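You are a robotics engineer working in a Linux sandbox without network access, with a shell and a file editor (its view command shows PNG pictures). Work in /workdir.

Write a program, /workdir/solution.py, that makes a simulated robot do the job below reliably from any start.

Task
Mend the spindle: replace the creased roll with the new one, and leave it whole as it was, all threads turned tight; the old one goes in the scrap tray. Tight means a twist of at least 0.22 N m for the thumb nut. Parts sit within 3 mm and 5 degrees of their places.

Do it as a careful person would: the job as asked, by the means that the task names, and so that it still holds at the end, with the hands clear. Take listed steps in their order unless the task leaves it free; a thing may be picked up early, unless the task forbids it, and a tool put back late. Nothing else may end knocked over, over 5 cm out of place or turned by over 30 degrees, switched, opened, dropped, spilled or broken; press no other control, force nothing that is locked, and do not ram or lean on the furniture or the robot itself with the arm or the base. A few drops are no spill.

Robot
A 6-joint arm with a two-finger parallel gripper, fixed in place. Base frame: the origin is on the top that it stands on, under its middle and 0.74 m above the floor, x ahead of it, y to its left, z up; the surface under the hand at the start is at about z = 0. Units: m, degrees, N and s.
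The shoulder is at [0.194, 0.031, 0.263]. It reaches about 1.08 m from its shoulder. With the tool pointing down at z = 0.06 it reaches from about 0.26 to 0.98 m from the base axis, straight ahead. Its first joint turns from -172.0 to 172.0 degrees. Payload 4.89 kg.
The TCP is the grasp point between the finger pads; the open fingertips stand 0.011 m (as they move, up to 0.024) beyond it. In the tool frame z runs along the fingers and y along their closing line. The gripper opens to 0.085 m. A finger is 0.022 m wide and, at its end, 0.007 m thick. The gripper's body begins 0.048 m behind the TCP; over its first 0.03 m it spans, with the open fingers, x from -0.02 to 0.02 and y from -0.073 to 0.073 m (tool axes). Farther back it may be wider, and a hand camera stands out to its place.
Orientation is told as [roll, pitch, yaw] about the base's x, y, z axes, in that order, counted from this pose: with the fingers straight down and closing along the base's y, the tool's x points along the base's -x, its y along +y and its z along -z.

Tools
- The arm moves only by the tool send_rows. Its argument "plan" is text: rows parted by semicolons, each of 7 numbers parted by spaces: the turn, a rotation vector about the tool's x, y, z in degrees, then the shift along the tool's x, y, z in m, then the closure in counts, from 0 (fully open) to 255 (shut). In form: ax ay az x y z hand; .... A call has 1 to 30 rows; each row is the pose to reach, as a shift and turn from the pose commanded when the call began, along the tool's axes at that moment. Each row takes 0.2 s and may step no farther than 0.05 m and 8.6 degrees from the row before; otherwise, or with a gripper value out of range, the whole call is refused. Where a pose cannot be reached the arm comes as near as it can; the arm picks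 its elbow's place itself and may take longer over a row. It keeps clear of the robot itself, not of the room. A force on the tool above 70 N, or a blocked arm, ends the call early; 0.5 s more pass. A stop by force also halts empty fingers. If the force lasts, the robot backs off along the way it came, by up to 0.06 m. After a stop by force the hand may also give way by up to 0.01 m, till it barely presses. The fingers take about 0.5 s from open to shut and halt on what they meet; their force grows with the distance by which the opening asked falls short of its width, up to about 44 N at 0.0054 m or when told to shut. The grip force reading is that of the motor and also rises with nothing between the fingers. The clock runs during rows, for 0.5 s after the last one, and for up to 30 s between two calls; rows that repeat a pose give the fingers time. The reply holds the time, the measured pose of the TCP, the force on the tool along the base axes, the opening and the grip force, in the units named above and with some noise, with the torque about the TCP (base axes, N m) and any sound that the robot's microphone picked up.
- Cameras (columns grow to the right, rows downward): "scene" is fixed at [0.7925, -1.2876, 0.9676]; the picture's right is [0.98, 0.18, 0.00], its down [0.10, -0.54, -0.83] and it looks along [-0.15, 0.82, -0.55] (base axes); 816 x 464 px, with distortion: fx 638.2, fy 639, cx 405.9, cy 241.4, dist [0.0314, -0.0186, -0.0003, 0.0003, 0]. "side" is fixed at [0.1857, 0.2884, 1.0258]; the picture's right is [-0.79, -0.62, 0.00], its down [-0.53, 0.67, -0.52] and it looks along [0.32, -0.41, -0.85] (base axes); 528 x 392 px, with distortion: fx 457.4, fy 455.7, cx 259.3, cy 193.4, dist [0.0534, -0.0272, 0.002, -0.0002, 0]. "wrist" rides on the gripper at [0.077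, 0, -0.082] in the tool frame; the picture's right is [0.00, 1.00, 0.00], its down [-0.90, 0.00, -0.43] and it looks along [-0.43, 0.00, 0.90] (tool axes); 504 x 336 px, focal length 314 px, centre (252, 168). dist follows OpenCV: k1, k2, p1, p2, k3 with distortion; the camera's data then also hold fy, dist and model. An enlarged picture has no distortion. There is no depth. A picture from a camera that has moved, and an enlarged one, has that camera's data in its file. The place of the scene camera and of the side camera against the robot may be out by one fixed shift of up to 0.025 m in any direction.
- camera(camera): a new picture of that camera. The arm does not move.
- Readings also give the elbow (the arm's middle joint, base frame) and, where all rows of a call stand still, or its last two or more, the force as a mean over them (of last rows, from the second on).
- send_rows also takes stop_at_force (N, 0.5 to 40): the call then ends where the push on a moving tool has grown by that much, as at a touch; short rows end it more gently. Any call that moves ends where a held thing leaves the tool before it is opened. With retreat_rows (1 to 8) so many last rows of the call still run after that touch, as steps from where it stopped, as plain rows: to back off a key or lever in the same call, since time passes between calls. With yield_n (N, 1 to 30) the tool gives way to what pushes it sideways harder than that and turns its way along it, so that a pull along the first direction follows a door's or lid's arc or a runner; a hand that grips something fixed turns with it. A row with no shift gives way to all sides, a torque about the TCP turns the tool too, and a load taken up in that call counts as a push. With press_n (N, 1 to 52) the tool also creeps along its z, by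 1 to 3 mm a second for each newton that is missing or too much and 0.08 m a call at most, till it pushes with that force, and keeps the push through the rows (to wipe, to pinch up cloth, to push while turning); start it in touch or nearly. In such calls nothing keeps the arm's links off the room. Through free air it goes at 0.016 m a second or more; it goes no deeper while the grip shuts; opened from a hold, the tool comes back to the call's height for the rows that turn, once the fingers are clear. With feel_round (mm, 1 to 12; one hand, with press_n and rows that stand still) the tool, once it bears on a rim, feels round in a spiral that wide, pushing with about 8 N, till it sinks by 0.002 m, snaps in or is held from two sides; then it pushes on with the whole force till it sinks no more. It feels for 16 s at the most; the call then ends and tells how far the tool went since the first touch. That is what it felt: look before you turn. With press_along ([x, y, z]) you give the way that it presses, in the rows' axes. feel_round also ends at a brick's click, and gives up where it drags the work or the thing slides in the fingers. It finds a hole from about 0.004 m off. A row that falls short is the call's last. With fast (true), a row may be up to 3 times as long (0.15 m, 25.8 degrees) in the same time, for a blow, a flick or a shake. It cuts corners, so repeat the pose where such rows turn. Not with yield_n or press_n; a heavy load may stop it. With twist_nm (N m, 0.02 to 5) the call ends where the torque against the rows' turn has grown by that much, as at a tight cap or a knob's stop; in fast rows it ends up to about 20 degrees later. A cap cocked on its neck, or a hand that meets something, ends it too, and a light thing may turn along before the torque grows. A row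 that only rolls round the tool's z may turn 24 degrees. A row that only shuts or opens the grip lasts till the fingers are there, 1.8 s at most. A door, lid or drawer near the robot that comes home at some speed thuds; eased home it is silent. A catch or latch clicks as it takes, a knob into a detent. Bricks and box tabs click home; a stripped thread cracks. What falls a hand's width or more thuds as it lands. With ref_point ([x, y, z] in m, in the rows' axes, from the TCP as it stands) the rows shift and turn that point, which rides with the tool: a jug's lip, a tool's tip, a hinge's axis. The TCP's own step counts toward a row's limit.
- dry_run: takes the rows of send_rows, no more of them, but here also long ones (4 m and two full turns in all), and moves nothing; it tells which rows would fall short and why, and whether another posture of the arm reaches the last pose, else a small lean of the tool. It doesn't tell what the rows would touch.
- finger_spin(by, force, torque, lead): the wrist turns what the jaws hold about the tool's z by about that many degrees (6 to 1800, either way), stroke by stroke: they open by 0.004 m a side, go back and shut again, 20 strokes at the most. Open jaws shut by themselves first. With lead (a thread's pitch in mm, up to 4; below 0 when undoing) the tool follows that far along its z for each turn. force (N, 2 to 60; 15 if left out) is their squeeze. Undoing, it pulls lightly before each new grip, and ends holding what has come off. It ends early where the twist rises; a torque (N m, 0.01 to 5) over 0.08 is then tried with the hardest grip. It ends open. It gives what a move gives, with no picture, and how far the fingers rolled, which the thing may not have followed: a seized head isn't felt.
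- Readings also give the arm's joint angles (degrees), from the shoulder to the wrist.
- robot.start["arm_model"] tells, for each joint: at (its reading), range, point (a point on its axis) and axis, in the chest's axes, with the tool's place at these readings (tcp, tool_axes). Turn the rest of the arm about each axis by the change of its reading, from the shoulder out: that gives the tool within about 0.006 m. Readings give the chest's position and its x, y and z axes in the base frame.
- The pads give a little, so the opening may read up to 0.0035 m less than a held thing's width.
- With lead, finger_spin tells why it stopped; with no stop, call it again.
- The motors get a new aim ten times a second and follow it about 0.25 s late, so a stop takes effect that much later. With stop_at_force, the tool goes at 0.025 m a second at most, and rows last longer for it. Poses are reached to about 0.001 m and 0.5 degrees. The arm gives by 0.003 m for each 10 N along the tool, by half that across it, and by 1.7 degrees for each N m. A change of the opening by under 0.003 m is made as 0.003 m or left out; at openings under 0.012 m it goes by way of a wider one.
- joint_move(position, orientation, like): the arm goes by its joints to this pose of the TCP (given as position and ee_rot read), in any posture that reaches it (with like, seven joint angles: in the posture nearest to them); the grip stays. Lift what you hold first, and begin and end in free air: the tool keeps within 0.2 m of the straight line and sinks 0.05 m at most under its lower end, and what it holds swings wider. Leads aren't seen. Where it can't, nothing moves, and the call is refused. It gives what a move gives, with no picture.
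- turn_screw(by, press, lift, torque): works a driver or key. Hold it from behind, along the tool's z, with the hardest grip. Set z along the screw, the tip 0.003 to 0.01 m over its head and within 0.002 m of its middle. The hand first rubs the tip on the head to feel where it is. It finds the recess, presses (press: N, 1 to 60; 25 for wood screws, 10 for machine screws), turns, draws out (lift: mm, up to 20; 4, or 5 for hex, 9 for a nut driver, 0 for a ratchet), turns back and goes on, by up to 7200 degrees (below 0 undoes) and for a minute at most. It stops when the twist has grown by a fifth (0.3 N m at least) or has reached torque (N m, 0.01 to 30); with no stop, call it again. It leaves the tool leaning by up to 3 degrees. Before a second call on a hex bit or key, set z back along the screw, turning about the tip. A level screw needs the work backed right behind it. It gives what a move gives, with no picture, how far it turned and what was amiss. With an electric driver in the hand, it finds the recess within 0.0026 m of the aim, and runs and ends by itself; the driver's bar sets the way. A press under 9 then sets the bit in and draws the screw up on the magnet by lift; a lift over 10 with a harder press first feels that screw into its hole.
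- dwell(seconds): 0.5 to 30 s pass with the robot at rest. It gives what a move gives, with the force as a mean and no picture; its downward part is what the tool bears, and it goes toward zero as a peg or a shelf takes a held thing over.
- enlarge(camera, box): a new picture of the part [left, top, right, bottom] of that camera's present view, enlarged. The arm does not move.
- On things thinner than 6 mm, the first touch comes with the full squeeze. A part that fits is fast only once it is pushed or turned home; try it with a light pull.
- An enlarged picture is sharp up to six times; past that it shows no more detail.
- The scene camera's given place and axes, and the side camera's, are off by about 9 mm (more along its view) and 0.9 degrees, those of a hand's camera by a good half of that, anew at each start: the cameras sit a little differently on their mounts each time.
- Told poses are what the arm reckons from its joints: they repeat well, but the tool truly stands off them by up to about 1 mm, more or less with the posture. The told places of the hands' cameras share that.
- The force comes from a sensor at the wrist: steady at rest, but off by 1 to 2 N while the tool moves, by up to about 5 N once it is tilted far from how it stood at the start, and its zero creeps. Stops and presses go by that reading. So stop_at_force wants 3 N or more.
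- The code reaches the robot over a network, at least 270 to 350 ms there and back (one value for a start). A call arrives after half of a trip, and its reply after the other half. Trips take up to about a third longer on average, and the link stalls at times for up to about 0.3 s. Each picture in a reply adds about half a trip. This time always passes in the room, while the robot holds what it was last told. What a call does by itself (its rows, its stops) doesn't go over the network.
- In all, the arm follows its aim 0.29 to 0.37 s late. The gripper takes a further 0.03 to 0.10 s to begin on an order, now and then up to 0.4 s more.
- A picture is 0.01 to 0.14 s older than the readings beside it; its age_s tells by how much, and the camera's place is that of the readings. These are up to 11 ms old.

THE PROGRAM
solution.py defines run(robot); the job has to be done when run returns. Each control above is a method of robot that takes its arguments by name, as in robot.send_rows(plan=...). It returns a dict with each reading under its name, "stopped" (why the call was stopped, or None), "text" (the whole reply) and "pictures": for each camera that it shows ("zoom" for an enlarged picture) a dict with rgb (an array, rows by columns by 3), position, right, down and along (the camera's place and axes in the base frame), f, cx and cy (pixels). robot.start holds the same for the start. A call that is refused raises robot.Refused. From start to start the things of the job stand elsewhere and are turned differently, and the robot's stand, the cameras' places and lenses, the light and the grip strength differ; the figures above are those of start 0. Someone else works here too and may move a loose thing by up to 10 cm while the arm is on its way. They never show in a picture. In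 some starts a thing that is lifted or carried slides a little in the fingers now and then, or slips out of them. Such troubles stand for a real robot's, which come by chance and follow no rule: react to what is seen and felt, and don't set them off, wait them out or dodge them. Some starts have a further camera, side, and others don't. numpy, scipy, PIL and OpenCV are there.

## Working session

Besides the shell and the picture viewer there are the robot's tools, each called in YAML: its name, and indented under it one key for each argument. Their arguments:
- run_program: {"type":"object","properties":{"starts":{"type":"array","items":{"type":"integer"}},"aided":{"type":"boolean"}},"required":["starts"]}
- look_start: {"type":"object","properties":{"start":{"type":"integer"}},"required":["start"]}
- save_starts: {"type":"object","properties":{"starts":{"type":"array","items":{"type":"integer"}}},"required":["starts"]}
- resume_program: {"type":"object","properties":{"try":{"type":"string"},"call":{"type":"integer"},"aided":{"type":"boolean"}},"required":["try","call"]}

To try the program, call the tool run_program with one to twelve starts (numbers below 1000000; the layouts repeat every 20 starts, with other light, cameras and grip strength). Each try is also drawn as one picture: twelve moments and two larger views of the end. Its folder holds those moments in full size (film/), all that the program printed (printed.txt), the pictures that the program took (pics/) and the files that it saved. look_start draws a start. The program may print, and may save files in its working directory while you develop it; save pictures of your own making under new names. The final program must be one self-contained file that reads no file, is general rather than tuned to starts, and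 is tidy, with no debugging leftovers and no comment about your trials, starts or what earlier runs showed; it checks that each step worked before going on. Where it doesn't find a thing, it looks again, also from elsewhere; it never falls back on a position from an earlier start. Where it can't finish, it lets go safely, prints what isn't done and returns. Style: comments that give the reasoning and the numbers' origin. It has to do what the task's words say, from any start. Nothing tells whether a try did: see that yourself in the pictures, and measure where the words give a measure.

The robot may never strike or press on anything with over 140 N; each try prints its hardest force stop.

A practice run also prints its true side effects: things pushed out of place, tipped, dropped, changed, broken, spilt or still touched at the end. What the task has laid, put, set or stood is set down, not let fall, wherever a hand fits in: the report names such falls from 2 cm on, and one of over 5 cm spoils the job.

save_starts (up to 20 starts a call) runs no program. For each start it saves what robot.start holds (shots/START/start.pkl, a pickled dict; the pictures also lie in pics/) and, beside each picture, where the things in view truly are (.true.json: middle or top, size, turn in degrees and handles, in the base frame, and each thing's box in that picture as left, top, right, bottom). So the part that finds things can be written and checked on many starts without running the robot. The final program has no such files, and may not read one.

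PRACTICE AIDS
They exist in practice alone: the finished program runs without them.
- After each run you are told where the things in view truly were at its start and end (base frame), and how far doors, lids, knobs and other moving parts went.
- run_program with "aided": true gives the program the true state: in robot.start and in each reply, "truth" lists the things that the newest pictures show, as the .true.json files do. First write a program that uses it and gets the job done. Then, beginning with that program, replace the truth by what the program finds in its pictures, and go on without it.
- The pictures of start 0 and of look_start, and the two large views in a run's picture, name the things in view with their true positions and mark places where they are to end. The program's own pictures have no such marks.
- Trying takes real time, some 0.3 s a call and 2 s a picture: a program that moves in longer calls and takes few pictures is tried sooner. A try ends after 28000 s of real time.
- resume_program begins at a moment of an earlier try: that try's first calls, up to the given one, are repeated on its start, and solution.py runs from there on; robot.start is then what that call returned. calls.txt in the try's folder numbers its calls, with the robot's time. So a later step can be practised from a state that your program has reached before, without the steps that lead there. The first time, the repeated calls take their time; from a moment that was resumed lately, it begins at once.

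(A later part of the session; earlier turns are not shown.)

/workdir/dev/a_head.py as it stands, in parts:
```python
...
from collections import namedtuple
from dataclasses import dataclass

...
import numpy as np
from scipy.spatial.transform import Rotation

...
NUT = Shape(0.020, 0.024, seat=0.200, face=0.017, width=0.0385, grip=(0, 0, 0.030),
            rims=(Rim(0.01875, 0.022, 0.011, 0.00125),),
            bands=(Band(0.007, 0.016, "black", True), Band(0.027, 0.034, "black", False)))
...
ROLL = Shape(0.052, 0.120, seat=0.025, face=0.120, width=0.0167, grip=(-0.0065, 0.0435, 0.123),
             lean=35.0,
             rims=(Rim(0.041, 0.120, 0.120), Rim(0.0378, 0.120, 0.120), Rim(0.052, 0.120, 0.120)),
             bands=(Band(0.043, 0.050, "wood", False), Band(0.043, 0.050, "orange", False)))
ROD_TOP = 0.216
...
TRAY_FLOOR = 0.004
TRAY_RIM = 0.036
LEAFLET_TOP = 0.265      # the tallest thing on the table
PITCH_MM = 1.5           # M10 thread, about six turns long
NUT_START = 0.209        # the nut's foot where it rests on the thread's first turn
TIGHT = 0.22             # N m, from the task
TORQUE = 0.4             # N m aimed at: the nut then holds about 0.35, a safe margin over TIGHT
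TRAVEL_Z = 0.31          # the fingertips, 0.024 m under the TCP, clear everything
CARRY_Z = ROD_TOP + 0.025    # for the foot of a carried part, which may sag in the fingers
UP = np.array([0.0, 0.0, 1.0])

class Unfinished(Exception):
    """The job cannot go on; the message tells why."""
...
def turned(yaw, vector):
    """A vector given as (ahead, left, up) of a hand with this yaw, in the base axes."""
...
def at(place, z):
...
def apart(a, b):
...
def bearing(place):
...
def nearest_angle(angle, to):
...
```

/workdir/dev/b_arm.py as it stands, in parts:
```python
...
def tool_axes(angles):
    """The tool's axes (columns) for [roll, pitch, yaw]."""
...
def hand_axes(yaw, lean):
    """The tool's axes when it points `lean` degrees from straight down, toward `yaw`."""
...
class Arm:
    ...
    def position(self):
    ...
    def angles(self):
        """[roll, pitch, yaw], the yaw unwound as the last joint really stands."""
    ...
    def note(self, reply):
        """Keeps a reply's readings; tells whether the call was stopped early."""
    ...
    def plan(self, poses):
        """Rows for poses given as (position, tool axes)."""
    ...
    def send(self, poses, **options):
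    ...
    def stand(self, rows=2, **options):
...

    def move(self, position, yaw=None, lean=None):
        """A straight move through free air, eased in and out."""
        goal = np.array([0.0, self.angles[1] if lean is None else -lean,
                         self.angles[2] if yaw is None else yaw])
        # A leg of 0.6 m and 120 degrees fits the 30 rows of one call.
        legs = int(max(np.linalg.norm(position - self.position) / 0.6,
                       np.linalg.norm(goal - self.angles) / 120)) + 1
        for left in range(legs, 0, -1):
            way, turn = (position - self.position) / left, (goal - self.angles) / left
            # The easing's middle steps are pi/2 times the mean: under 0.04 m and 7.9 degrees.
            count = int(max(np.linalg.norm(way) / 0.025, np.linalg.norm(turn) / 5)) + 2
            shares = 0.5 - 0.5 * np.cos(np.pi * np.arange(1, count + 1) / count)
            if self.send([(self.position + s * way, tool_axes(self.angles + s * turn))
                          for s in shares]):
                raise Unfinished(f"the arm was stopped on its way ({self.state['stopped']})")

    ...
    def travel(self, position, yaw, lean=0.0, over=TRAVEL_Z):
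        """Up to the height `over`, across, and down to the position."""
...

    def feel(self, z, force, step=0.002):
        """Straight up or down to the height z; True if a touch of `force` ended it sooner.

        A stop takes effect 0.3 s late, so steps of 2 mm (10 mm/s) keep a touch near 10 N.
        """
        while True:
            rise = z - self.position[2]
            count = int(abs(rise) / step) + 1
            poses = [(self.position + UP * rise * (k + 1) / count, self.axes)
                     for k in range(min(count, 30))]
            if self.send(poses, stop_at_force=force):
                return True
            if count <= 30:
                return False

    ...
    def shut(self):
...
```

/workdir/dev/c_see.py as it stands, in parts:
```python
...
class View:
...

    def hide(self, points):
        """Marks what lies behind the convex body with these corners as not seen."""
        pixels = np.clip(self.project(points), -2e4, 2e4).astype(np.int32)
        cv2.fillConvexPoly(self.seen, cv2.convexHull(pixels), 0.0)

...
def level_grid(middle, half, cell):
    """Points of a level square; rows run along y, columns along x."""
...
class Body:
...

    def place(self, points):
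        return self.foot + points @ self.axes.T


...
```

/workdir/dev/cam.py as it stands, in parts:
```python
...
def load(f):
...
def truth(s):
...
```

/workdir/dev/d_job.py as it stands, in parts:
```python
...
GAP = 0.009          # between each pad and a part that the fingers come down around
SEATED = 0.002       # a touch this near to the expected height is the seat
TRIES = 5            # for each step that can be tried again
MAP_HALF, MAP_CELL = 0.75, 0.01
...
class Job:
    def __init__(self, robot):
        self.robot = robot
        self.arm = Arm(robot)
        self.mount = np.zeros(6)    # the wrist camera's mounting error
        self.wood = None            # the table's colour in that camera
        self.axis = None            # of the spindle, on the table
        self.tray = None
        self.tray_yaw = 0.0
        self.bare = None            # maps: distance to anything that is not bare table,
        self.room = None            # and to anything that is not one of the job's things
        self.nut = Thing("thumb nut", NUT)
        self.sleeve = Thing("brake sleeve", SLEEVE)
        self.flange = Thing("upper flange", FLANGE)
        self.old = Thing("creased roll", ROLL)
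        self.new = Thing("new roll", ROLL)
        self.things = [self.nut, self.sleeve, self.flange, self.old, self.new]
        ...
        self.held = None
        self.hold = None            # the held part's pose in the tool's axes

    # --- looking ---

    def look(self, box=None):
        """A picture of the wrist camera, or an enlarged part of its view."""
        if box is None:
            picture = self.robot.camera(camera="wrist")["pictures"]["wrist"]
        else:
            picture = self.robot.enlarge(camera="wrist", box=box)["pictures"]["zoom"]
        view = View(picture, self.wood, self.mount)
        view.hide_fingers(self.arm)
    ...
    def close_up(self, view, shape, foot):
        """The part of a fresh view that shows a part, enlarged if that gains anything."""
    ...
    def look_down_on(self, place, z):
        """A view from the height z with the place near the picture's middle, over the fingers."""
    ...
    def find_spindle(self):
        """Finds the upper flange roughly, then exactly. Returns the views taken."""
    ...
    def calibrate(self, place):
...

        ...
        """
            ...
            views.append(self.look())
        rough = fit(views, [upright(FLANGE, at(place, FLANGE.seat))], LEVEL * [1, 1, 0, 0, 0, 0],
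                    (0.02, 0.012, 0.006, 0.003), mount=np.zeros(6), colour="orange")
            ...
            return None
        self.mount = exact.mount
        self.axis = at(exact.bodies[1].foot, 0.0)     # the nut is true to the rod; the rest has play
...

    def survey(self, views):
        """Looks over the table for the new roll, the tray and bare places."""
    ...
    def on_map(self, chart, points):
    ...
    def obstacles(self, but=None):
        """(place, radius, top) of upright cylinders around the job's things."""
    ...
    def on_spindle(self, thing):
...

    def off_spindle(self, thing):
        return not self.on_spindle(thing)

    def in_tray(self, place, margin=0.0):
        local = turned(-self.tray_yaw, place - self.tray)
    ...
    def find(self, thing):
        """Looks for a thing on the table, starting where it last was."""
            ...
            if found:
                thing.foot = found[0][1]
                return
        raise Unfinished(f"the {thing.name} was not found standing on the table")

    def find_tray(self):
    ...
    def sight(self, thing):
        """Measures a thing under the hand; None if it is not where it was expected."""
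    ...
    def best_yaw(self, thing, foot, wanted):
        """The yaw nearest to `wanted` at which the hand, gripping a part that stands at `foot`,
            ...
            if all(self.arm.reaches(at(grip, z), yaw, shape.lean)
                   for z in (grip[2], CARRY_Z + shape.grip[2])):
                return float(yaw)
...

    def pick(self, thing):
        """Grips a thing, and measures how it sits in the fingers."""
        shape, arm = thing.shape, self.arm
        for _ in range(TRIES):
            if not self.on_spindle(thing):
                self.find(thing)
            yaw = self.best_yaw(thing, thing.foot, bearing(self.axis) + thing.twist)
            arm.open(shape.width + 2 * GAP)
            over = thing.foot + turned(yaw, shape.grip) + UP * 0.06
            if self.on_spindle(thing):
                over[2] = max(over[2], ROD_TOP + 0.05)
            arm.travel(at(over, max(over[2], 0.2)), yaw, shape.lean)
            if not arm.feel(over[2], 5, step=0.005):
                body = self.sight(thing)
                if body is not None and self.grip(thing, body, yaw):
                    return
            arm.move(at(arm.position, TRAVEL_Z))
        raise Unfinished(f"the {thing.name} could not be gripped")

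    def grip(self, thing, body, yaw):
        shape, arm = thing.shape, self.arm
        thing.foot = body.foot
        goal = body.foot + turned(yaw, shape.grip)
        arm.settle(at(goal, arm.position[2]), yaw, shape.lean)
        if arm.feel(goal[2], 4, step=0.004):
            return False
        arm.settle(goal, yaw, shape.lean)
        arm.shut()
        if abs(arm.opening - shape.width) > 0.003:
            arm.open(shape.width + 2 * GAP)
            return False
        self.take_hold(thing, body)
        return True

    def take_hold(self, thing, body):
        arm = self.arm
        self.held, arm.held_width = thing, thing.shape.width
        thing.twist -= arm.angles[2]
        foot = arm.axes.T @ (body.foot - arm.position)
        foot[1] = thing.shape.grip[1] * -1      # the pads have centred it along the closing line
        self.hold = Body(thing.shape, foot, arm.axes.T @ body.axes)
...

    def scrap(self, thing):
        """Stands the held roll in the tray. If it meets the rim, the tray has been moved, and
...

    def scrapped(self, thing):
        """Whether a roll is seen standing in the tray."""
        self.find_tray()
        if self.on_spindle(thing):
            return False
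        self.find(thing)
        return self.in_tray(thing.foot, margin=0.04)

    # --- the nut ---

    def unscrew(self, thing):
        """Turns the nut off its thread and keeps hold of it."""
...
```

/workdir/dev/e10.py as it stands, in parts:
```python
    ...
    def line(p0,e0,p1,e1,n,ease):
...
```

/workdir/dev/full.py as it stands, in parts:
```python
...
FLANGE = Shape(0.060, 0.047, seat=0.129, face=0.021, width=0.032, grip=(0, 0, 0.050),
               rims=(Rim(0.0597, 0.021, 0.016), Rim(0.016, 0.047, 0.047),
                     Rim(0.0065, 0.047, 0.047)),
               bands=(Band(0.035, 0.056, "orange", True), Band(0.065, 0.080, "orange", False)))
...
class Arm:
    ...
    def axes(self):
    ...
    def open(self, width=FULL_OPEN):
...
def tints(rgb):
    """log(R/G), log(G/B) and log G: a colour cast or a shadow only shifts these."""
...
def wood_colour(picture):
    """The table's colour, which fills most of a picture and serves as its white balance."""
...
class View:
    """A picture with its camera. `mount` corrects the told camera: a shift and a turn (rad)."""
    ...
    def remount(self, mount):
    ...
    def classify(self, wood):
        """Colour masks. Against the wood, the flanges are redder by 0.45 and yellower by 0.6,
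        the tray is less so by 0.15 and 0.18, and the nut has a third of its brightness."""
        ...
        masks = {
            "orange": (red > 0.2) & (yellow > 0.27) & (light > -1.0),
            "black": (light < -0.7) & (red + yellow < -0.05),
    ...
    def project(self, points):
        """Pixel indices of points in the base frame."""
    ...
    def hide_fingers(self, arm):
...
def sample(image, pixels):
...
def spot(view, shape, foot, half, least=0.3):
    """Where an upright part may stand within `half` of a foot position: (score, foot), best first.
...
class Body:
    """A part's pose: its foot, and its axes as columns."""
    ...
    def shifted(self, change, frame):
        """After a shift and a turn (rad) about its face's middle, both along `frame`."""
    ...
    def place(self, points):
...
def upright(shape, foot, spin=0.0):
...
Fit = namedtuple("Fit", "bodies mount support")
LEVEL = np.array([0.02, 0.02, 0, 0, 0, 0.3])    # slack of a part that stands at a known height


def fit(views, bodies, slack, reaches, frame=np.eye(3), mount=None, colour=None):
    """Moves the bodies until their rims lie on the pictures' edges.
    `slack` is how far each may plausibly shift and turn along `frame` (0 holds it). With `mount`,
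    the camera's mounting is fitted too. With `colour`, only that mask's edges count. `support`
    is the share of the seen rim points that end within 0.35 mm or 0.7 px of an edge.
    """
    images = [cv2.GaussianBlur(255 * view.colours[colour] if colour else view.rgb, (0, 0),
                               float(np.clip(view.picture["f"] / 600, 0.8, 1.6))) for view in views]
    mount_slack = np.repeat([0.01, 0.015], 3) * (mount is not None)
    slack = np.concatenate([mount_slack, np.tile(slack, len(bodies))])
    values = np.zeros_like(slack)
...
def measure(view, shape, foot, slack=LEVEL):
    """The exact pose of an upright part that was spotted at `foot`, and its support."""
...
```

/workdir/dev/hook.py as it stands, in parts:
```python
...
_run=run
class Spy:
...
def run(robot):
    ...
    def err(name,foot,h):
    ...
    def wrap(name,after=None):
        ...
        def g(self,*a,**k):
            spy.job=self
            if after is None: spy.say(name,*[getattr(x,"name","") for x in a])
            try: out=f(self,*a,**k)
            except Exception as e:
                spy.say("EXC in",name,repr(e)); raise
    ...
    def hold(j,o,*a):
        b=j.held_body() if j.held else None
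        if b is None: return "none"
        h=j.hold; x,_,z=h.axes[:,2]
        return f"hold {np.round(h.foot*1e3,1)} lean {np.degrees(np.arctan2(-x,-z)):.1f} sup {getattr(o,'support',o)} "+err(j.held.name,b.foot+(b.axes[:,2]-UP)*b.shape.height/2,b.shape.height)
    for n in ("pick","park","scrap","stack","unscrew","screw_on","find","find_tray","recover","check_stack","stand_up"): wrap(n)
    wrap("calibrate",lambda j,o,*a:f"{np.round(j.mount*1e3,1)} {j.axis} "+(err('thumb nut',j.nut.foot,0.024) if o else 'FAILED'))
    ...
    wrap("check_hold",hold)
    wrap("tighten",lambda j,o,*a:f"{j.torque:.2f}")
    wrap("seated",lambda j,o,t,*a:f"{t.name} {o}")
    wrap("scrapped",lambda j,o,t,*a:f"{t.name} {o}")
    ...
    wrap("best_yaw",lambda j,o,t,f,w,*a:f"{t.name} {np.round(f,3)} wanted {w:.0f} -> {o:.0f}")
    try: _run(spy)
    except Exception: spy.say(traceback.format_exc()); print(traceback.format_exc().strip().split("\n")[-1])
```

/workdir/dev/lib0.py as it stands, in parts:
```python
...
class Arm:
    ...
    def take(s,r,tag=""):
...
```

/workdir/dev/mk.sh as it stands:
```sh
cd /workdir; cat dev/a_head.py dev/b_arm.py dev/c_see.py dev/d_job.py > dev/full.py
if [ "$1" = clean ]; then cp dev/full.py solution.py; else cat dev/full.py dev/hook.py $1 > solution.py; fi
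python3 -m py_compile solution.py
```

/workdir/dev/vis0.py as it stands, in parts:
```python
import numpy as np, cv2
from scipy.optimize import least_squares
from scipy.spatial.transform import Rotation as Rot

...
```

View /workdir/m.png

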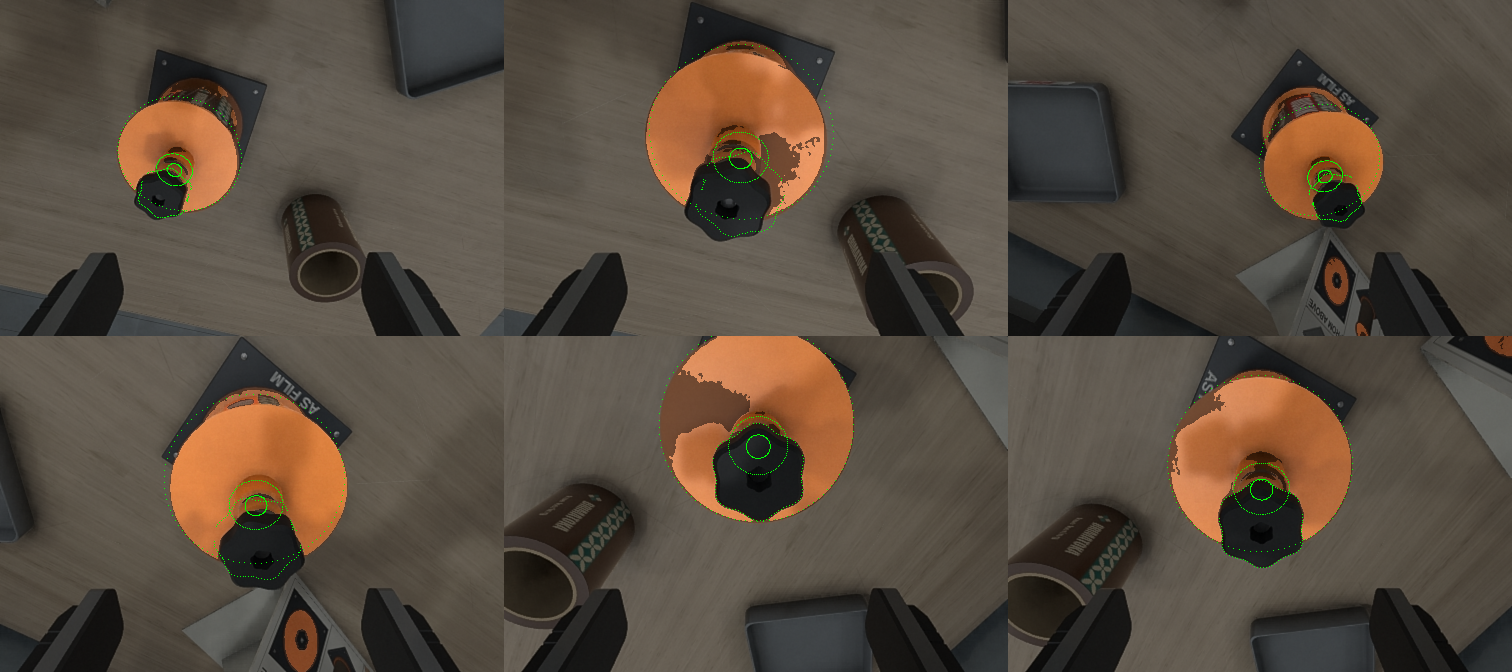

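```bash
cd /workdir; cat > dev/t4.py <<'EOF'
import sys,glob; sys.path.insert(0,'dev')
from cam import load
from full import *
# tints of the flange's face against the wood, over runs
for run in sorted(glob.glob('runs/01[26]_start*')):
    fs=sorted(glob.glob(f'{run}/pics/*_wrist.png'))[1:8]
    p=load(fs[0]); wood=wood_colour(p)
    out=[]
    for f in fs[1:]:
        v=View(load(f),wood); 
        q=v.eye+v.axes[:,2]*(v.eye[2]-0.15)/-v.axes[2,2]; q[2]=0.129
        fd=spot(v,FLANGE,q,0.15,least=0.1)
        if not fd: continue
        a=np.linspace(0,6.28,60); pts=np.array([[fd[0][1]+[r*np.cos(t),r*np.sin(t),0.021] for t in a] for r in (0.04,0.047,0.054)])
        c=sample(v.rgb,v.project(pts)).reshape(-1,3); c=c[c[:,0]>100]
        out.append(np.column_stack([a-b for a,b in zip(tints(c),tints(wood))]))
    o=np.vstack(out)
    print(run[5:],np.round(wood),"red",np.round(np.percentile(o[:,0],[1,50]),2),"yel",np.round(np.percentile(o[:,1],[1,50]),2),"sum",np.round(np.percentile(o[:,0]+o[:,1],[1,50]),2),"light",np.round(np.percentile(o[:,2],[1,50,99]),2))
EOF
python3 dev/t4.py
```

```text
012_start1 [174. 160. 138.] red [0.34 0.45] yel [0.24 0.48] sum [0.58 0.93] light [-0.62 -0.39 -0.2 ]
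012_start2 [169. 149. 129.] red [0.37 0.44] yel [0.31 0.47] sum [0.69 0.91] light [-0.55 -0.39 -0.2 ]
012_start5 [181. 163. 143.] red [0.34 0.44] yel [0.27 0.48] sum [0.61 0.92] light [-0.57 -0.39 -0.15]
012_start9 [185. 169. 150.] red [0.34 0.43] yel [0.29 0.49] sum [0.64 0.93] light [-0.7  -0.49 -0.27]
016_start41 [190. 165. 141.] red [0.06 0.41] yel [0.04 0.47] sum [0.09 0.89] light [-0.58 -0.32 -0.09]
016_start43 [189. 168. 139.] red [0.31 0.44] yel [0.2  0.45] sum [0.51 0.88] light [-0.64 -0.37 -0.11]
016_start44 [216. 189. 160.] red [0.26 0.42] yel [0.21 0.46] sum [0.52 0.88] light [-0.63 -0.32 -0.11]
016_start46 [183. 170. 151.] red [0.33 0.44] yel [0.23 0.45] sum [0.57 0.9 ] light [-0.62 -0.38 -0.12]
016_start47 [181. 171. 154.] red [0.31 0.42] yel [0.2  0.45] sum [0.52 0.87] light [-0.62 -0.36 -0.15]
016_start48 [171. 153. 139.] red [0.32 0.42] yel [0.24 0.46] sum [0.58 0.88] light [-0.55 -0.29 -0.08]
016_start50 [198. 180. 158.] red [0.32 0.42] yel [0.25 0.46] sum [0.57 0.88] light [-0.64 -0.44 -0.21]
016_start51 [195. 177. 158.] red [0.34 0.43] yel [0.23 0.47] sum [0.58 0.9 ] light [-0.63 -0.41 -0.18]
```

```bash
cd /workdir; python3 - <<'EOF'
p='dev/c_see.py'; s=open(p).read()
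s=s.replace('''"orange": (red > 0.2) & (yellow > 0.27) & (light > -1.0),''','''"orange": (red > 0.2) & (yellow > 0.15) & (red + yellow > 0.45) & (light > -0.85),''')
s=s.replace("the flanges are redder by 0.45 and yellower by 0.6,","the flanges are redder and yellower by 0.45 each,")
s=s.replace('''def fit(views, bodies, slack, reaches, frame=np.eye(3), mount=None, colour=None):''','''def fit(views, bodies, slack, reaches, frame=np.eye(3), mount=None):''')
s=s.replace('''the camera's mounting is fitted too. With `colour`, only that mask's edges count. `support`
    is the share of the seen rim points that end within 0.35 mm or 0.7 px of an edge.''','''the camera's mounting is fitted too. `support` is the share of the seen rim points that end
    within 0.35 mm or 0.7 px of an edge.''')
s=s.replace('''    images = [cv2.GaussianBlur(255 * view.colours[colour] if colour else view.rgb, (0, 0),
                               float(np.clip(view.picture["f"] / 600, 0.8, 1.6))) for view in views]
    mount_slack = np.repeat([0.01, 0.015], 3) * (mount is not None)
    slack = np.concatenate([mount_slack, np.tile(slack, len(bodies))])''','''    images = [cv2.GaussianBlur(view.rgb, (0, 0), float(np.clip(view.picture["f"] / 600, 0.8, 1.6)))
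              for view in views]
    slack = np.concatenate([MOUNT_SLACK * (mount is not None), np.tile(slack, len(bodies))])''')
s=s.replace('''LEVEL = np.array([0.02, 0.02, 0, 0, 0, 0.3])    # slack of a part that stands at a known height
''','''LEVEL = np.array([0.02, 0.02, 0, 0, 0, 0.3])    # slack of a part that stands at a known height
MOUNT_SLACK = np.repeat([0.01, 0.015], 3)       # twice the wrist camera's stated error
''')
s+='''

def fit_spindle(views, place):
    """Fits the whole spindle's flange and nut and the camera's mounting to views from all sides.

    A first guess makes the middles that were spotted in the single views agree; the rims then
    refine it. None if the views do not show a spindle.
    """
    marks = []
    for view in views:
        for shape in (FLANGE, NUT):
            for _, foot in spot(view, shape, at(place, shape.seat), 0.035, least=0.15)[:1]:
                marks.append((view, shape.seat + shape.face, view.project(foot + UP * shape.face)))

    def misses(values):
        for view in views:
            view.remount(values[:6])
        return np.concatenate([values[:6] / MOUNT_SLACK] + [
            (view.project(at(values[6:], z)) - pixel) / 2 for view, z, pixel in marks])
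    rough = least_squares(misses, np.r_[np.zeros(6), place[:2]], loss="soft_l1", x_scale=0.01).x
    flange = fit(views, [upright(FLANGE, at(rough[6:], FLANGE.seat))], LEVEL * [1, 1, 0, 0, 0, 0],
                 (0.004, 0.003, 0.002, 0.0015), mount=rough[:6])
    nut, _ = measure(views[-1], NUT, at(flange.bodies[0].foot, NUT.seat))
    exact = fit(views, [flange.bodies[0], nut], LEVEL, (0.002, 0.0015, 0.001, 0.001),
                mount=flange.mount)
    return exact if exact.support > 0.4 else None
'''
open(p,'w').write(s)
p='dev/a_head.py'; s=open(p).read()
s=s.replace('from scipy.spatial','from scipy.optimize import least_squares\nfrom scipy.spatial')
open(p,'w').write(s)
p='dev/d_job.py'; s=open(p).read()
a=s.index('        rough = fit(views, [upright(FLANGE'); b=s.index('        self.mount = exact.mount')
s=s[:a]+'''        exact = fit_spindle(views, place)
        if exact is None:
            return None
'''+s[b:]
open(p,'w').write(s)
EOF
sh dev/mk.sh
cat > dev/t3.py <<'EOF'
import sys,glob,re; sys.path.insert(0,'dev')
from cam import load,truth
from full import *
class A: pass
def view(f,wood=None,opening=0.085):
    p=load(f); v=View(p,wood)
    a=A(); a.opening=opening
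    told=np.column_stack([p["right"],p["down"],p["along"]])
    a.axes=told@np.array([[0,1,0],[-0.9,0,-0.43],[-0.43,0,0.9]]); a.position=np.array(p["position"])-a.axes@[0.077,0,-0.082]
    v.hide_fingers(a); return v
if __name__=="__main__":
  for run in sorted(glob.glob('runs/01[26]_start*')):
    T=np.array(truth(int(run.split('start')[1])%20)['thumb nut']['centre'])
    al=sorted(glob.glob(f'{run}/pics/*_wrist.png'))
    for k in ((1,8,15) if run.endswith('46') else (1,)):
        fs=al[k:k+7]
        v=view(fs[0]); wood=wood_colour(v.picture)
        found=spot(v,FLANGE,at(T,0.129),0.09,least=0.15); place=found[0][1]
        e=fit_spindle([view(f,wood) for f in fs[1:]],place)
        print(run[5:],round(found[0][0],2),None if e is None else (np.round(e.mount*1e3,1),round(e.support,2),np.round((e.bodies[1].foot-T)[:2]*1e3,1)))
EOF
time python3 dev/t3.py
```

```text
012_start1 0.67 (array([-2.4,  0.6, -3.7, -2. ,  4.3,  1.1]), 0.6, array([ 0.4, -0.3]))
012_start2 0.59 (array([-3.8, -1.8,  7.5,  4.6,  8.5,  9.4]), 0.59, array([-0.7,  0.6]))
012_start5 0.74 (array([ 1.2,  1.9, -0.3, 12.3,  6.7,  8. ]), 0.59, array([0.5, 0.2]))
012_start9 0.74 (array([ 1.8, -1.7,  4.8,  2.8, -0.8,  0.9]), 0.55, array([0.2, 0.5]))
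016_start41 0.63 (array([ 1.2,  3.2, -9.8,  0.8, -9.9, -5.3]), 0.59, array([ 0.3, -0.4]))
016_start43 0.74 (array([ 0.8,  2.1,  4.1, -5.4, -1.3, -2.3]), 0.59, array([ 0.4, -0.2]))
016_start44 0.72 (array([ 0.2, -0.8,  0.1,  6.6, -3.2,  2.5]), 0.61, array([-0.4, -0.6]))
016_start46 0.65 (array([ 2.8, -6.1,  6.2,  7.7,  3.2, -1.6]), 0.59, array([0.4, 0.5]))
016_start46 0.68 (array([ 3. , -6. ,  6.1,  8.3,  2.2,  1.2]), 0.59, array([0.5, 0.6]))
016_start46 0.64 (array([ 2.9, -6. ,  6.3,  8.2,  2.4,  1.7]), 0.59, array([0.6, 0.6]))
016_start47 0.77 (array([ 0.4, -0.1, -0.7, -7.5,  2. , -2.8]), 0.58, array([-0.3,  0.5]))
016_start48 0.63 (array([-2.4, -3.9, -5.6, -4.8, -2.3, -7.5]), 0.61, array([-0.3, -0.4]))
016_start50 0.66 (array([-1.5,  1.8, -6.1, -2.9,  8.1, -3.2]), 0.59, array([-0.4,  0.4]))
016_start51 0.67 (array([-0.4, -0.9,  6.3, -4.5, -7. ,  3.7]), 0.58, array([-0. , -0.4]))
real	0m7.030s
user	0m6.667s
sys	0m0.277s
```

```bash
cd /workdir; python3 - <<'EOF'
p='dev/d_job.py'; s=open(p).read()
a=s.index('    def scrapped(self, thing):'); b=s.index('    # --- the nut ---')
s=s[:a]+'''    def scrapped(self, thing):
        """Whether a roll is seen in the tray: there is no wood round its foot."""
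        if not self.on_spindle(thing):
            view = self.find(thing)
            view.hide(upright(ROLL, thing.foot).hull())
            if view.share("wood", thing.foot, ROLL.radius + 0.02) < 0.4 and self.in_tray(thing.foot):
                return True
        self.find_tray()
        return False

'''+s[b:]
s=s.replace('''                thing.foot = found[0][1]
                return
        raise Unfinished(f"the {thing.name} was not found standing''','''                thing.foot = found[0][1]
                return view
        raise Unfinished(f"the {thing.name} was not found standing''')
open(p,'w').write(s)
p='dev/c_see.py'; s=open(p).read()
s=s.replace('''    def hide(self, points):''','''    def share(self, colour, middle, radius):
        """How much of the seen part of a level disc has a colour."""
        grid = level_grid(middle, radius, radius / 20)
        pixels = self.project(grid)
        seen = sample(self.seen, pixels) * (np.linalg.norm(grid - middle, axis=2) <= radius)
        return float((sample(self.colours[colour], pixels) * seen).sum() / max(seen.sum(), 1.0))

    def hide(self, points):''')
s=s.replace('''    def place(self, points):''','''    def hull(self):
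        """Corners of a cylinder round it."""
        angle = np.linspace(0, 2 * np.pi, 24, endpoint=False)
        return self.place(np.array([(self.shape.radius * np.cos(a), self.shape.radius * np.sin(a), z)
                                    for a in angle for z in (0, self.shape.height)]))

    def place(self, points):''')
open(p,'w').write(s)
EOF
sh dev/mk.sh
```

```text
(no output)
```

run_program:
  starts: [46]
  aided: true

```text
start 46: the program ran to its end; ended at 906 s after 278 calls; force stops 0; side effects: none; picture: runs/017_start46/film.png
truly, at the start (base frame, m): lower flange middle [0.594, -0.184, 0.041], turned -45.0 degrees; new roll middle [0.668, -0.419, 0.06], turned -77.0 degrees; upper flange middle [0.594, -0.184, 0.153], turned -45.0 degrees; brake sleeve middle [0.594, -0.184, 0.188], turned -45.0 degrees; thumb nut middle [0.594, -0.184, 0.212], turned -45.0 degrees; creased roll middle [0.594, -0.184, 0.085], turned -45.0 degrees; film scrap top [0.947, -0.209, 0.004], turned -9.0 degrees
truly, at the end (base frame, m): lower flange middle [0.594, -0.184, 0.04], turned -46.0 degrees; new roll middle [0.595, -0.184, 0.085], turned -76.0 degrees; upper flange middle [0.595, -0.184, 0.152], turned -45.0 degrees; brake sleeve middle [0.594, -0.184, 0.188], turned -46.0 degrees; thumb nut middle [0.594, -0.184, 0.212], turned 36.0 degrees; creased roll middle [0.954, -0.212, 0.064], turned -41.0 degrees; film scrap top [0.947, -0.209, 0.004], turned -9.0 degrees
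```

```bash
cd /workdir; dev/L 017_start46 | grep -E 'pick |park |scrap |stack |screw|tighten|seated|scrapped' | cut -c1-40 | tr '\n' ';'; dev/T 017_start46; cat > dev/x1.py <<'EOF'

def run(robot):
    spy=Spy(robot); j=Job(spy); arm=j.arm; rng=np.random.default_rng(1)
    arm.open(0.06)
    for name,home in (("thumb nut",(0.40,-0.30)),("brake sleeve",(0.40,-0.12))):
        def T():
            return spy.truth[name]
        j.look_down_on(np.array([0.42,-0.35,0]),0.42); print(T())
        for k in range(9):
            c=np.array(T()["centre"]); 
            if c[2]<-0.01 or not 0.3<np.hypot(c[0],c[1])<0.9: break
            yaw=bearing(c); arm.open(0.06)
            if name=="brake sleeve" and 60<T()["tilt"]<120: yaw=nearest_angle(T()["yaw"],yaw)
            arm.travel(at(c,0.1),yaw,over=0.25); j.look(); arm.feel(0.027,5,0.005); arm.shut()
            arm.travel(at(home,0.26),yaw,rng.uniform(-8,8),over=0.26); j.look()
            d=rng.normal(size=3)*[0.008,0.008,0]
            rows=[(arm.position+d*i,arm.axes) for i in range(1,4)]
            p=arm.plan(rows[:1]); arm.closure=100; p+="; "+arm.plan(rows[1:])
            arm.note(spy.send_rows(plan=p)); arm.stand(10)
            j.look_down_on(at(home,0),0.40); t=T()
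            print(name,np.round(np.array(t["centre"])-at(home,0),3),t["yaw"],t["tilt"],name in spy.now)
            if k in (0,1,2,3,4,5,6,7,8) and name in spy.now:
                c=np.array(t["centre"]); arm.travel(at(c,0.09),bearing(c),over=0.25); j.look()
EOF
sh dev/mk.sh dev/x1.py
```

```text
[22] unscrew thumb nut;[22] pick thumb nut;[38] park thumb nut;[53] pick brake sleeve;[68] park brake sleeve;[82] pick upper flange;[95] park upper flange;[112] pick creased roll;[125] scrap creased roll;[143] scrapped creased roll True;[143] pick new roll;[157] stack new roll;[170] seated new roll True;[170] pick upper flange;[186] stack upper flange;[202] seated upper flange True;[202] pick brake sleeve;[219] stack brake sleeve;[241] seated brake sleeve True;[241] pick thumb nut;[256] screw_on thumb nut;[272] tighten 0.48;[276] seated thumb nut True;== 017_start46
[272] tighten 0.48
   feel_round: 3
```

resume_program:
  try: "017_start46"
  call: 82
  aided: true

```text
start 46: the program crashed; ended at 405 s after 20 calls; force stops 1, the hardest at 81 N; side effects: film knob on the floor; spindle leaflet is still touched; picture: runs/018_start46/film.png
truly, at the start (base frame, m): lower flange middle [0.594, -0.184, 0.041], turned -45.0 degrees; new roll middle [0.668, -0.419, 0.06], turned -77.0 degrees; upper flange middle [0.594, -0.184, 0.153], turned -45.0 degrees; brake sleeve middle [0.594, -0.184, 0.188], turned -45.0 degrees; thumb nut middle [0.594, -0.184, 0.212], turned -45.0 degrees; creased roll middle [0.594, -0.184, 0.085], turned -45.0 degrees; film scrap top [0.947, -0.209, 0.004], turned -9.0 degrees
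truly, at the end (base frame, m): lower flange middle [0.594, -0.184, 0.041], turned -45.0 degrees; new roll middle [0.668, -0.419, 0.06], turned -77.0 degrees; upper flange middle [0.594, -0.184, 0.153], turned -45.0 degrees; brake sleeve middle [0.393, -0.272, 0.012], turned -42.0 degrees; thumb nut middle [0.559, 0.444, -0.72], turned -55.0 degrees; creased roll middle [0.594, -0.184, 0.085], turned -45.0 degrees; film scrap top [0.947, -0.209, 0.004], turned -9.0 degrees; film spindle leaflet middle [0.633, 0.256, 0.141], turned -56.0 degrees
{'name': 'thumb nut', 'centre': [0.484, -0.384, 0.012], 'size': [0.039, 0.039, 0.024], 'yaw': -44.0, 'tilt': 0, 'foot_top_z': [0.0, 0.024]}
thumb nut [ 0.159  0.744 -0.72 ] -55.0 90 True
Traceback (most recent call last):
  File "solution.py", line 1210, in run
    c=np.array(t["centre"]); arm.travel(at(c,0.09),bearing(c),over=0.25); j.look()
                             ~~~~~~~~~~^^^^^^^^^^^^^^^^^^^^^^^^^^^^^^^^^
  File "solution.py", line 213, in travel
    self.move(across, yaw, lean)
    ~~~~~~~~~^^^^^^^^^^^^^^^^^^^
  File "solution.py", line 198, in move
    raise Unfinished(f"the arm was stopped on its way ({self.state['stopped']})")
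<run_path>.Unfinished: the arm was stopped on its way (stopped in row 17: the force on the tool passed its limit at 81 N (the readings are from after the stop); the commanded pose is now the measured one)
```

```bash
cd /workdir; python3 - <<'EOF'
p='dev/b_arm.py'; s=open(p).read()
a=s.index('    def move(self, position'); b=s.index('    def feel(self')
s=s[:a]+'''    def follow(self, corners):
        """Through free air by straight legs; corners are (position, yaw, lean).

        Rows step 0.04 m or 7.5 degrees at most, and the first and last two are shorter.
        """
        path = np.array([np.r_[self.position, self.angles]]
                        + [np.r_[position, 0.0, -lean, yaw] for position, yaw, lean in corners])
        legs = np.diff(path, axis=0)
        lengths = np.maximum(np.linalg.norm(legs[:, :3], axis=1) / 0.04,
                             np.linalg.norm(legs[:, 3:], axis=1) / 7.5)
        marks = np.r_[0.0, np.cumsum(lengths + 1e-6)]
        count = int(marks[-1]) + 3
        steps = np.minimum(3, np.minimum(np.arange(count) + 1, count - np.arange(count)))
        along = np.cumsum(steps) / steps.sum() * marks[-1]
        rows = np.column_stack([np.interp(along, marks, column) for column in path.T])
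        for first in range(0, count, 30):
            if self.send([(row[:3], tool_axes(row[3:])) for row in rows[first:first + 30]]):
                raise Unfinished(f"the arm was stopped on its way ({self.state['stopped']})")

    def travel(self, position, yaw, lean=0.0, over=TRAVEL_Z):
        """Up to the height `over`, across, and down to the position."""
        here = self.position
        self.follow([(at(here, max(over, here[2])), self.angles[2], -self.angles[1]),
                     (at(position, max(over, position[2])), yaw, lean), (position, yaw, lean)])

    def settle(self, position, yaw, lean):
        """Trims the pose: a move ends up to 1 mm and 0.5 degrees off."""
        for _ in range(3):
            if (np.linalg.norm(position - self.position) < 0.0007
                    and np.abs(self.angles - [0, -lean, yaw]).max() < 0.5):
                break
            self.follow([(position, yaw, lean)])

'''+s[b:]
s=s.replace('''    def feel(self, z, force, step=0.002):
        """Straight up or down to the height z; True if a touch of `force` ended it sooner.

        A stop takes effect 0.3 s late, so steps of 2 mm (10 mm/s) keep a touch near 10 N.
        """''','''    def feel(self, z, force, step=0.005):
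        """Straight up or down to the height z; True if a touch of `force` ended it sooner.

        A stop takes effect 0.3 s late and the arm gives 3 mm for 10 N, so a touch grows by about
        25 N more with steps of 5 mm, and by 10 N with steps of 2 mm.
        """''')
open(p,'w').write(s)

p='dev/d_job.py'; s=open(p).read()
s=s.replace(', step=0.005','')
a=s.index('    def pick(self, thing):')
s=s[:a]+'''    def pick(self, thing):
        """Grips a thing, and measures how it sits in the fingers."""
        shape, arm = thing.shape, self.arm
        for _ in range(TRIES):
            if not self.on_spindle(thing):
                self.find(thing)
            yaw = self.best_yaw(thing, thing.foot, bearing(self.axis) + thing.twist)
            arm.open(shape.width + 2 * GAP)
            grip = thing.foot + turned(yaw, shape.grip)
            arm.travel(at(grip, TRAVEL_Z), yaw, shape.lean)
            # The last look is from close by, so that little time passes before the grip.
            if not arm.feel(self.height_over(thing), 4):
                body = self.sight(thing)
                if body is not None and self.grip(thing, body, yaw):
                    return
            arm.feel(TRAVEL_Z, 10)
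            if self.on_spindle(thing):
                self.locate(thing)
        raise Unfinished(f"the {thing.name} could not be gripped")

    def height_over(self, thing):
        """A height of the TCP at which the fingers are clear of a thing, and of the rod."""
        z = thing.foot[2] + thing.shape.grip[2] + 0.06
        return max(z, ROD_TOP + 0.05) if self.on_spindle(thing) else z

    def grip(self, thing, body, yaw):
        """Goes down round a measured part and shuts; False if it is not then held as meant."""
        shape, arm = thing.shape, self.arm
        thing.foot = body.foot
        goal = body.foot + turned(yaw, shape.grip)
        arm.settle(at(goal, arm.position[2]), yaw, shape.lean)
        if arm.feel(goal[2], 4, step=0.004):
            return False
        arm.settle(goal, yaw, shape.lean)
        arm.shut()
        self.hold = body.seen_from(arm.position, arm.axes)
        if (abs(arm.opening - shape.width) < 0.003 and self.check_hold()
                and apart(self.held_body().foot, body.foot) < 0.004):
            self.held, arm.held_width = thing, shape.width
            thing.twist -= arm.angles[2]
            return True
        arm.open(shape.width + 2 * GAP)
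        return False

    def held_body(self):
        return Body(self.hold.shape, self.arm.position + self.arm.axes @ self.hold.foot,
                    self.arm.axes @ self.hold.axes)

    def check_hold(self):
        """Measures the held part anew; False if it is not seen in the fingers.

        Between the pads it can slide along the tool's x and z and swing about the closing line.
        """
        arm, body = self.arm, self.held_body()
        view = self.close_up(self.look(), body.shape, body.foot)
        slack = np.array([0.005, 0.001, 0.005, 0, 0.05, 0.3 * (body.shape is NUT)])

        def tried(x, z, swing):
            start = body.shifted(np.array([x, 0, z, 0, np.radians(swing), 0]), arm.axes)
            return fit([view], [start], slack, (0.002, 0.0015, 0.001, 0.001), frame=arm.axes)
        best = tried(0, 0, 0)
        if best.support < 0.6:
            slides = np.arange(-2, 3) * 0.004
            best = max([best] + [tried(x, z, swing) for x in slides for z in slides + 0.004
                                 for swing in (-8, 0, 8)], key=lambda result: result.support)
        if best.support > 0.4:
            self.hold = best.bodies[0].seen_from(arm.position, arm.axes)
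        return best.support > 0.4

    def pose_for(self, foot, yaw):
        """(position, yaw, lean) of the hand that has the held part upright at `foot`."""
        x, _, z = self.hold.axes[:, 2]
        lean = float(np.degrees(np.arctan2(-x, -z)))
        return foot - hand_axes(yaw, lean) @ self.hold.foot, yaw, lean

    def carry(self, goal, yaw):
        """Brings the held part's foot to a point, and there trims it for how it now sits in the
        fingers. False if it is not seen in them.

        A small part that falls from high up may bounce off the table, so the way is made in one
        go, and the looking is done at its end, close over the table or the rod.
        """
        arm, foot = self.arm, self.held_body().foot
        over = arm.position[2] - foot[2]
        if apart(foot, self.axis) < 0.035 and foot[2] < ROD_TOP and arm.feel(ROD_TOP + over, 20):
            raise Unfinished(f"the {self.held.name} sticks on the rod")
        tall = self.on_map(self.room, np.linspace(foot, goal, 20)).min() < 0.1
        arm.travel(*self.pose_for(goal, yaw), over=over + SAG + (LEAFLET_TOP if tall else ROD_TOP))
        seen = self.check_hold()
        arm.settle(*self.pose_for(goal, yaw))
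        return seen

    def lower(self, z, slow_from):
        """Lowers the held part until it touches; returns how far its foot then is over z."""
        arm = self.arm
        over = arm.position[2] - self.held_body().foot[2]
        if arm.position[2] < slow_from + over + 0.01 or not arm.feel(slow_from + over, 5):
            arm.feel(z - 0.006 + over, 5, step=0.002)
        if abs(self.held_body().foot[2] - z) > SEATED:
            self.check_hold()
        return self.held_body().foot[2] - z

    def let_go(self, z):
        """Opens the fingers round the part, which stands at the height z, and rises clear."""
        thing, arm = self.held, self.arm
        thing.foot = at(self.held_body().foot, z)
        thing.twist += arm.angles[2]
        self.held = None
        arm.open(thing.shape.width + 2 * GAP)
        arm.feel(self.height_over(thing), 8)

    def parking_place(self, thing):
        """A bare place near the spindle, with room for the hand and for the other parts."""
        places = level_grid(self.axis, 0.45, MAP_CELL).reshape(-1, 3)
        gap = self.on_map(self.bare, places)
        for place, radius, _ in self.obstacles(but=thing) + self.blocked:
            gap = np.minimum(gap, np.linalg.norm(places[:, :2] - place[:2], axis=1) - radius)
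        gap -= thing.shape.radius
        reach = np.linalg.norm(places, axis=1)
        merit = (np.minimum(gap, 0.1) + 0.5 * np.minimum(self.on_map(self.room, places), 0.2)
                 - 0.2 * np.linalg.norm(places - self.axis, axis=1))
        merit[(reach < 0.36) | (reach > 0.78) | (gap < 0.03)] = -np.inf
        if not np.isfinite(merit.max()):
            raise Unfinished(f"there is no bare place for the {thing.name}")
        return places[merit.argmax()]

    def still_bare(self, place):
        """Whether the scene camera shows that nothing has come near a place since the start."""
        view = View(self.robot.camera(camera="scene")["pictures"]["scene"])
        view.seen = View(self.robot.start["pictures"]["scene"]).colours["wood"]
        return view.share("wood", place, 0.11) > 0.85

    def park(self, thing):
        """Sets the held part down on bare table. Where something may have been put in the way,
        it goes down by feel from over a roll's height; a place that proves taken is given up."""
        for _ in range(TRIES):
            place = self.parking_place(thing)
            yaw = self.best_yaw(thing, place, bearing(self.axis))
            self.carry(at(place, SAG if self.still_bare(place) else SAG + ROLL.height), yaw)
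            if self.lower(0.0, SAG) < 0.015:     # the lowest of the loose things is 0.021 high
                self.let_go(0.0)
                return
            self.blocked.append((place, 0.08, ROLL.height))
        raise Unfinished(f"no free place was found for the {thing.name}")

    def scrap(self, thing):
        """Stands the held roll in the tray. If it meets the rim, the tray has been moved, and
        the roll waits on the table while the tray is looked for."""
        yaw = self.best_yaw(thing, self.tray, bearing(self.tray))
        self.carry(at(self.tray, TRAY_RIM + SAG), yaw)
        if self.lower(TRAY_FLOOR, TRAY_RIM + SAG) < 0.015:
            self.let_go(TRAY_FLOOR)
        else:
            self.blocked.append((self.tray, 0.22, TRAY_RIM))
            self.park(thing)

    def thread(self, thing, seat):
        """Lowers the held part over the rod to the height `seat`. If it will not go there, it is
        parked for a fresh grip, and False is returned.

        The 13 mm bores have 0.5 mm of play where the rod widens to 12 mm, less than the arm's
        error, so a part that catches there, or on a spigot, is felt round until it sinks.
        """
        arm = self.arm
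        yaw = self.best_yaw(thing, at(self.axis, seat), -thing.twist)
        for _ in range(3):
            if not self.carry(at(self.axis, ROD_TOP + 0.008), yaw):
                break
            left = self.lower(seat, 0.055 if thing.shape is ROLL else ROD_TOP)
            for _ in range(3):
                if left < SEATED or apart(self.held_body().foot, self.axis) > 0.004:
                    break
                arm.stand(3, press_n=8, feel_round=3, press_along=(arm.axes.T @ -UP).tolist())
                left = self.lower(seat, ROD_TOP)
            if abs(left) < SEATED:
                return True
        self.park(thing)
        return False

    def stack(self, thing):
        if self.thread(thing, thing.shape.seat):
            self.let_go(thing.shape.seat)

    # --- the nut ---

    def take_nut(self, nut):
        """Grips the nut and, if it is on the spindle, turns it off its thread."""
        arm = self.arm
        self.pick(nut)
        if not self.on_spindle(nut):
            return
        arm.held_width = None
        for _ in range(6):      # a call makes about two of the six turns
            arm.note(self.robot.finger_spin(by=-1080, force=40, lead=-PITCH_MM))
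            if abs(arm.opening - NUT.width) < 0.003:    # it ends shut only on a nut that is off
                arm.held_width = NUT.width
                return
        raise Lost

    def screw_on(self, nut):
        arm = self.arm
        if not self.thread(nut, NUT_START):
            return
        self.held, arm.held_width = None, None
        nut.foot = at(self.axis, NUT.seat)
        for _ in range(5):
            if arm.note(self.robot.finger_spin(by=1080, force=20, lead=PITCH_MM, torque=TORQUE)):
                break
        # To make sure, it is turned on in small steps until the wrist reads the twist.
        zero = arm.state["ft_torque"][2]
        arm.shut()
        for _ in range(15):
            arm.send([(arm.position, tool_axes(arm.angles - [0, 0, 2]))] * 2)
            self.torque = arm.state["ft_torque"][2] - zero
            if self.torque > (TIGHT + TORQUE) / 2:
                break
        arm.open(NUT.width + 2 * GAP)
        arm.feel(self.height_over(nut), 8)

    # --- checks ---

    def locate(self, thing):
        """Looks for a thing at every height on the rod, then on the table."""
        arm, shape = self.arm, thing.shape
        arm.travel(at(self.axis, ROD_TOP + 0.06), bearing(self.axis), over=ROD_TOP + 0.06)
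        view = self.look()
        found = [hit for z in np.arange(shape.seat, min(shape.seat + 0.09, ROD_TOP + 0.002), 0.003)
                 for hit in spot(view, shape, at(self.axis, z), 0.005, least=0.2)]
        if found:
            foot = at(self.axis, max(found, key=lambda hit: hit[0])[1][2])
            body, support = measure(self.close_up(view, shape, foot), shape, foot, ON_ROD)
            if support > 0.35:
                thing.foot = body.foot
                return
        thing.foot = at(self.axis, 0.0)
        self.find(thing)

    def parked(self, thing):
        return not self.on_spindle(thing)

    def scrapped(self, thing):
        """Whether a roll is seen in the tray: there is no wood round its foot."""
        if not self.on_spindle(thing):
            view = self.find(thing)
            view.hide(upright(ROLL, thing.foot).hull())
            if self.in_tray(thing.foot) and view.share("wood", thing.foot, ROLL.radius + 0.02) < 0.4:
                return True
        self.find_tray()
        return False

    def seated(self, thing):
        """Whether a thing is seen at its place in the stack, within the task's 3 mm."""
        if self.on_spindle(thing):
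            self.locate(thing)
        return np.linalg.norm(thing.foot - at(self.axis, thing.shape.seat)) < 0.0028

    def fastened(self, nut):
        return self.seated(nut) and self.torque > TIGHT

    # --- the steps ---

    def recover(self, thing):
        """After a part has left the fingers: rises clear and sees where it has come to rest."""
        arm = self.arm
        thing.foot = at(self.held_body().foot, 0.0)
        thing.twist += arm.angles[2]
        self.held = None
        arm.open(thing.shape.width + 2 * GAP)
        arm.feel(max(TRAVEL_Z, arm.position[2]), 10)
        if apart(thing.foot, self.axis) < 0.08:
            self.locate(thing)
        else:
            self.find(thing)

    def bring(self, thing, take, put, arrived):
        """Takes and puts a thing until it is seen to have arrived."""
        for _ in range(TRIES):
            try:
                take(thing)
                put(thing)
            except Lost:
                self.recover(thing)
            if arrived(thing):
                return
        raise Unfinished(f"the {thing.name} could not be brought to its place")

    def mend(self):
        self.survey(self.find_spindle())
        while self.steps:
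            self.bring(*self.steps[0][1:])
            self.steps.pop(0)

    def withdraw(self):
        """Sets down what is still held, on the table if it can, and takes the hand away."""
        arm = self.arm
        if self.held is not None:
            with suppress(Unfinished, Lost, self.robot.Refused):
                self.park(self.held)
        if self.held is not None:
            arm.held_width = None
            arm.feel(arm.position[2] - self.held_body().foot[2], 5)
            arm.open(self.held.shape.width + 2 * GAP)
        arm.feel(max(0.38, arm.position[2]), 10)


def run(robot):
    job = Job(robot)
    try:
        job.mend()
    except (Unfinished, robot.Refused) as trouble:
        print(f"Stopped: {trouble}. Not done: {'; '.join(step[0] for step in job.steps)}.")
    else:
        print(f"The spindle is mended; the thumb nut took {job.torque:.2f} N m.")
    with suppress(robot.Refused):
        job.withdraw()
'''
s=s.replace('''    def off_spindle(self, thing):
        return not self.on_spindle(thing)

''','')
s=s.replace('''        self.hold = None            # the held part's pose in the tool's axes
''','''        self.hold = None            # the held part's pose in the tool's axes
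        self.steps = [              # still to do: the thing, how it is taken, put and checked
            ("take off the thumb nut", self.nut, self.take_nut, self.park, self.parked),
            ("take off the brake sleeve", self.sleeve, self.pick, self.park, self.parked),
            ("take off the upper flange", self.flange, self.pick, self.park, self.parked),
            ("scrap the creased roll", self.old, self.take_old, self.scrap, self.scrapped),
            ("put on the new roll", self.new, self.pick, self.stack, self.seated),
            ("put on the upper flange", self.flange, self.pick, self.stack, self.seated),
            ("put on the brake sleeve", self.sleeve, self.pick, self.stack, self.seated),
            ("screw the thumb nut tight", self.nut, self.take_nut, self.screw_on, self.fastened)]
''')
s=s.replace('''    def scrap(self, thing):''','''    def take_old(self, thing):
        """A held roll blocks the camera's view, so the tray is looked at first."""
        self.find_tray()
        self.pick(thing)

    def scrap(self, thing):''')
s=s.replace('''        if not self.on_spindle(thing):
            view = self.find(thing)
            view.hide(upright(ROLL, thing.foot).hull())
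            if self.in_tray(thing.foot) and view.share("wood", thing.foot, ROLL.radius + 0.02) < 0.4:
                return True
        self.find_tray()
        return False
''','''        if self.on_spindle(thing):
            return False
        view = self.find(thing)
        view.hide(upright(ROLL, thing.foot).hull())
        return self.in_tray(thing.foot) and view.share("wood", thing.foot, ROLL.radius + 0.02) < 0.4
''')
s=s.replace('TRIES = 5 ','SAG = 0.022          # air left under a carried part, which may slide down in the fingers\nTRIES = 5 ')
open(p,'w').write(s)

p='dev/a_head.py'; s=open(p).read()
s=s.replace('CARRY_Z = ROD_TOP + 0.025    # for the foot of a carried part, which may sag in the fingers\n','')
s=s.replace('from dataclasses','from contextlib import suppress\nfrom dataclasses')
open(p,'w').write(s)
p='dev/d_job.py'; s=open(p).read()
s=s.replace('(grip[2], CARRY_Z + shape.grip[2])','(grip[2], ROD_TOP + SAG + shape.grip[2])')
open(p,'w').write(s)
p='dev/c_see.py'; s=open(p).read()
s=s.replace('''    def hull(self):''','''    def seen_from(self, origin, axes):
        """The same pose in another frame."""
        return Body(self.shape, axes.T @ (self.foot - origin), axes.T @ self.axes)

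    def hull(self):''')
s=s.replace('''MOUNT_SLACK =''','''ON_ROD = np.array([0.0003, 0.0003, 0.01, 0, 0, 0.3])    # and of one at some height on the rod
MOUNT_SLACK =''')
open(p,'w').write(s)
p='dev/hook.py'; s=open(p).read()
s=s.replace('''"unscrew",''','''"take_nut",''').replace('''    wrap("tighten",lambda j,o,*a:f"{j.torque:.2f}")
''','''    wrap("fastened",lambda j,o,*a:f"{o} torque {j.torque:.2f}")
    wrap("still_bare",lambda j,o,*a:f"{o}")
    wrap("locate",lambda j,o,t,*a:f"{t.name} {np.round(t.foot,4)} "+err(t.name,t.foot,t.shape.height))
''')
s=s.replace('''        b=j.held_body() if j.held else None
        if b is None: return "none"
''','''        b=j.held_body(); nm=j.held.name if j.held else spy.picking
''').replace('''err(j.held.name,b.foot''','''err(nm,b.foot''').replace('''sup {getattr(o,'support',o)} "''','''{o} sup {spy.sup:.2f} "''')
s=s.replace('''            spy.job=self
''','''            spy.job=self
            if name=="pick": spy.picking=a[0].name
            if name=="check_hold": spy.sup=0
''')
s=s.replace('''    try: _run(spy)''','''    f0=fit
    def fit2(*a,**k):
        r=f0(*a,**k); spy.sup=max(getattr(spy,"sup",0),r.support); return r
    _run.__globals__["fit"]=fit2
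    try: _run(spy)''')
open(p,'w').write(s)
EOF
sed -i 's/|tighten|/|fastened|/' dev/T; grep -n 'CARRY_Z\|\.move(' dev/[a-d]_*.py; sh dev/mk.sh; python3 -m pyflakes dev/full.py
```

```text
python3.13: No module named pyflakes
```

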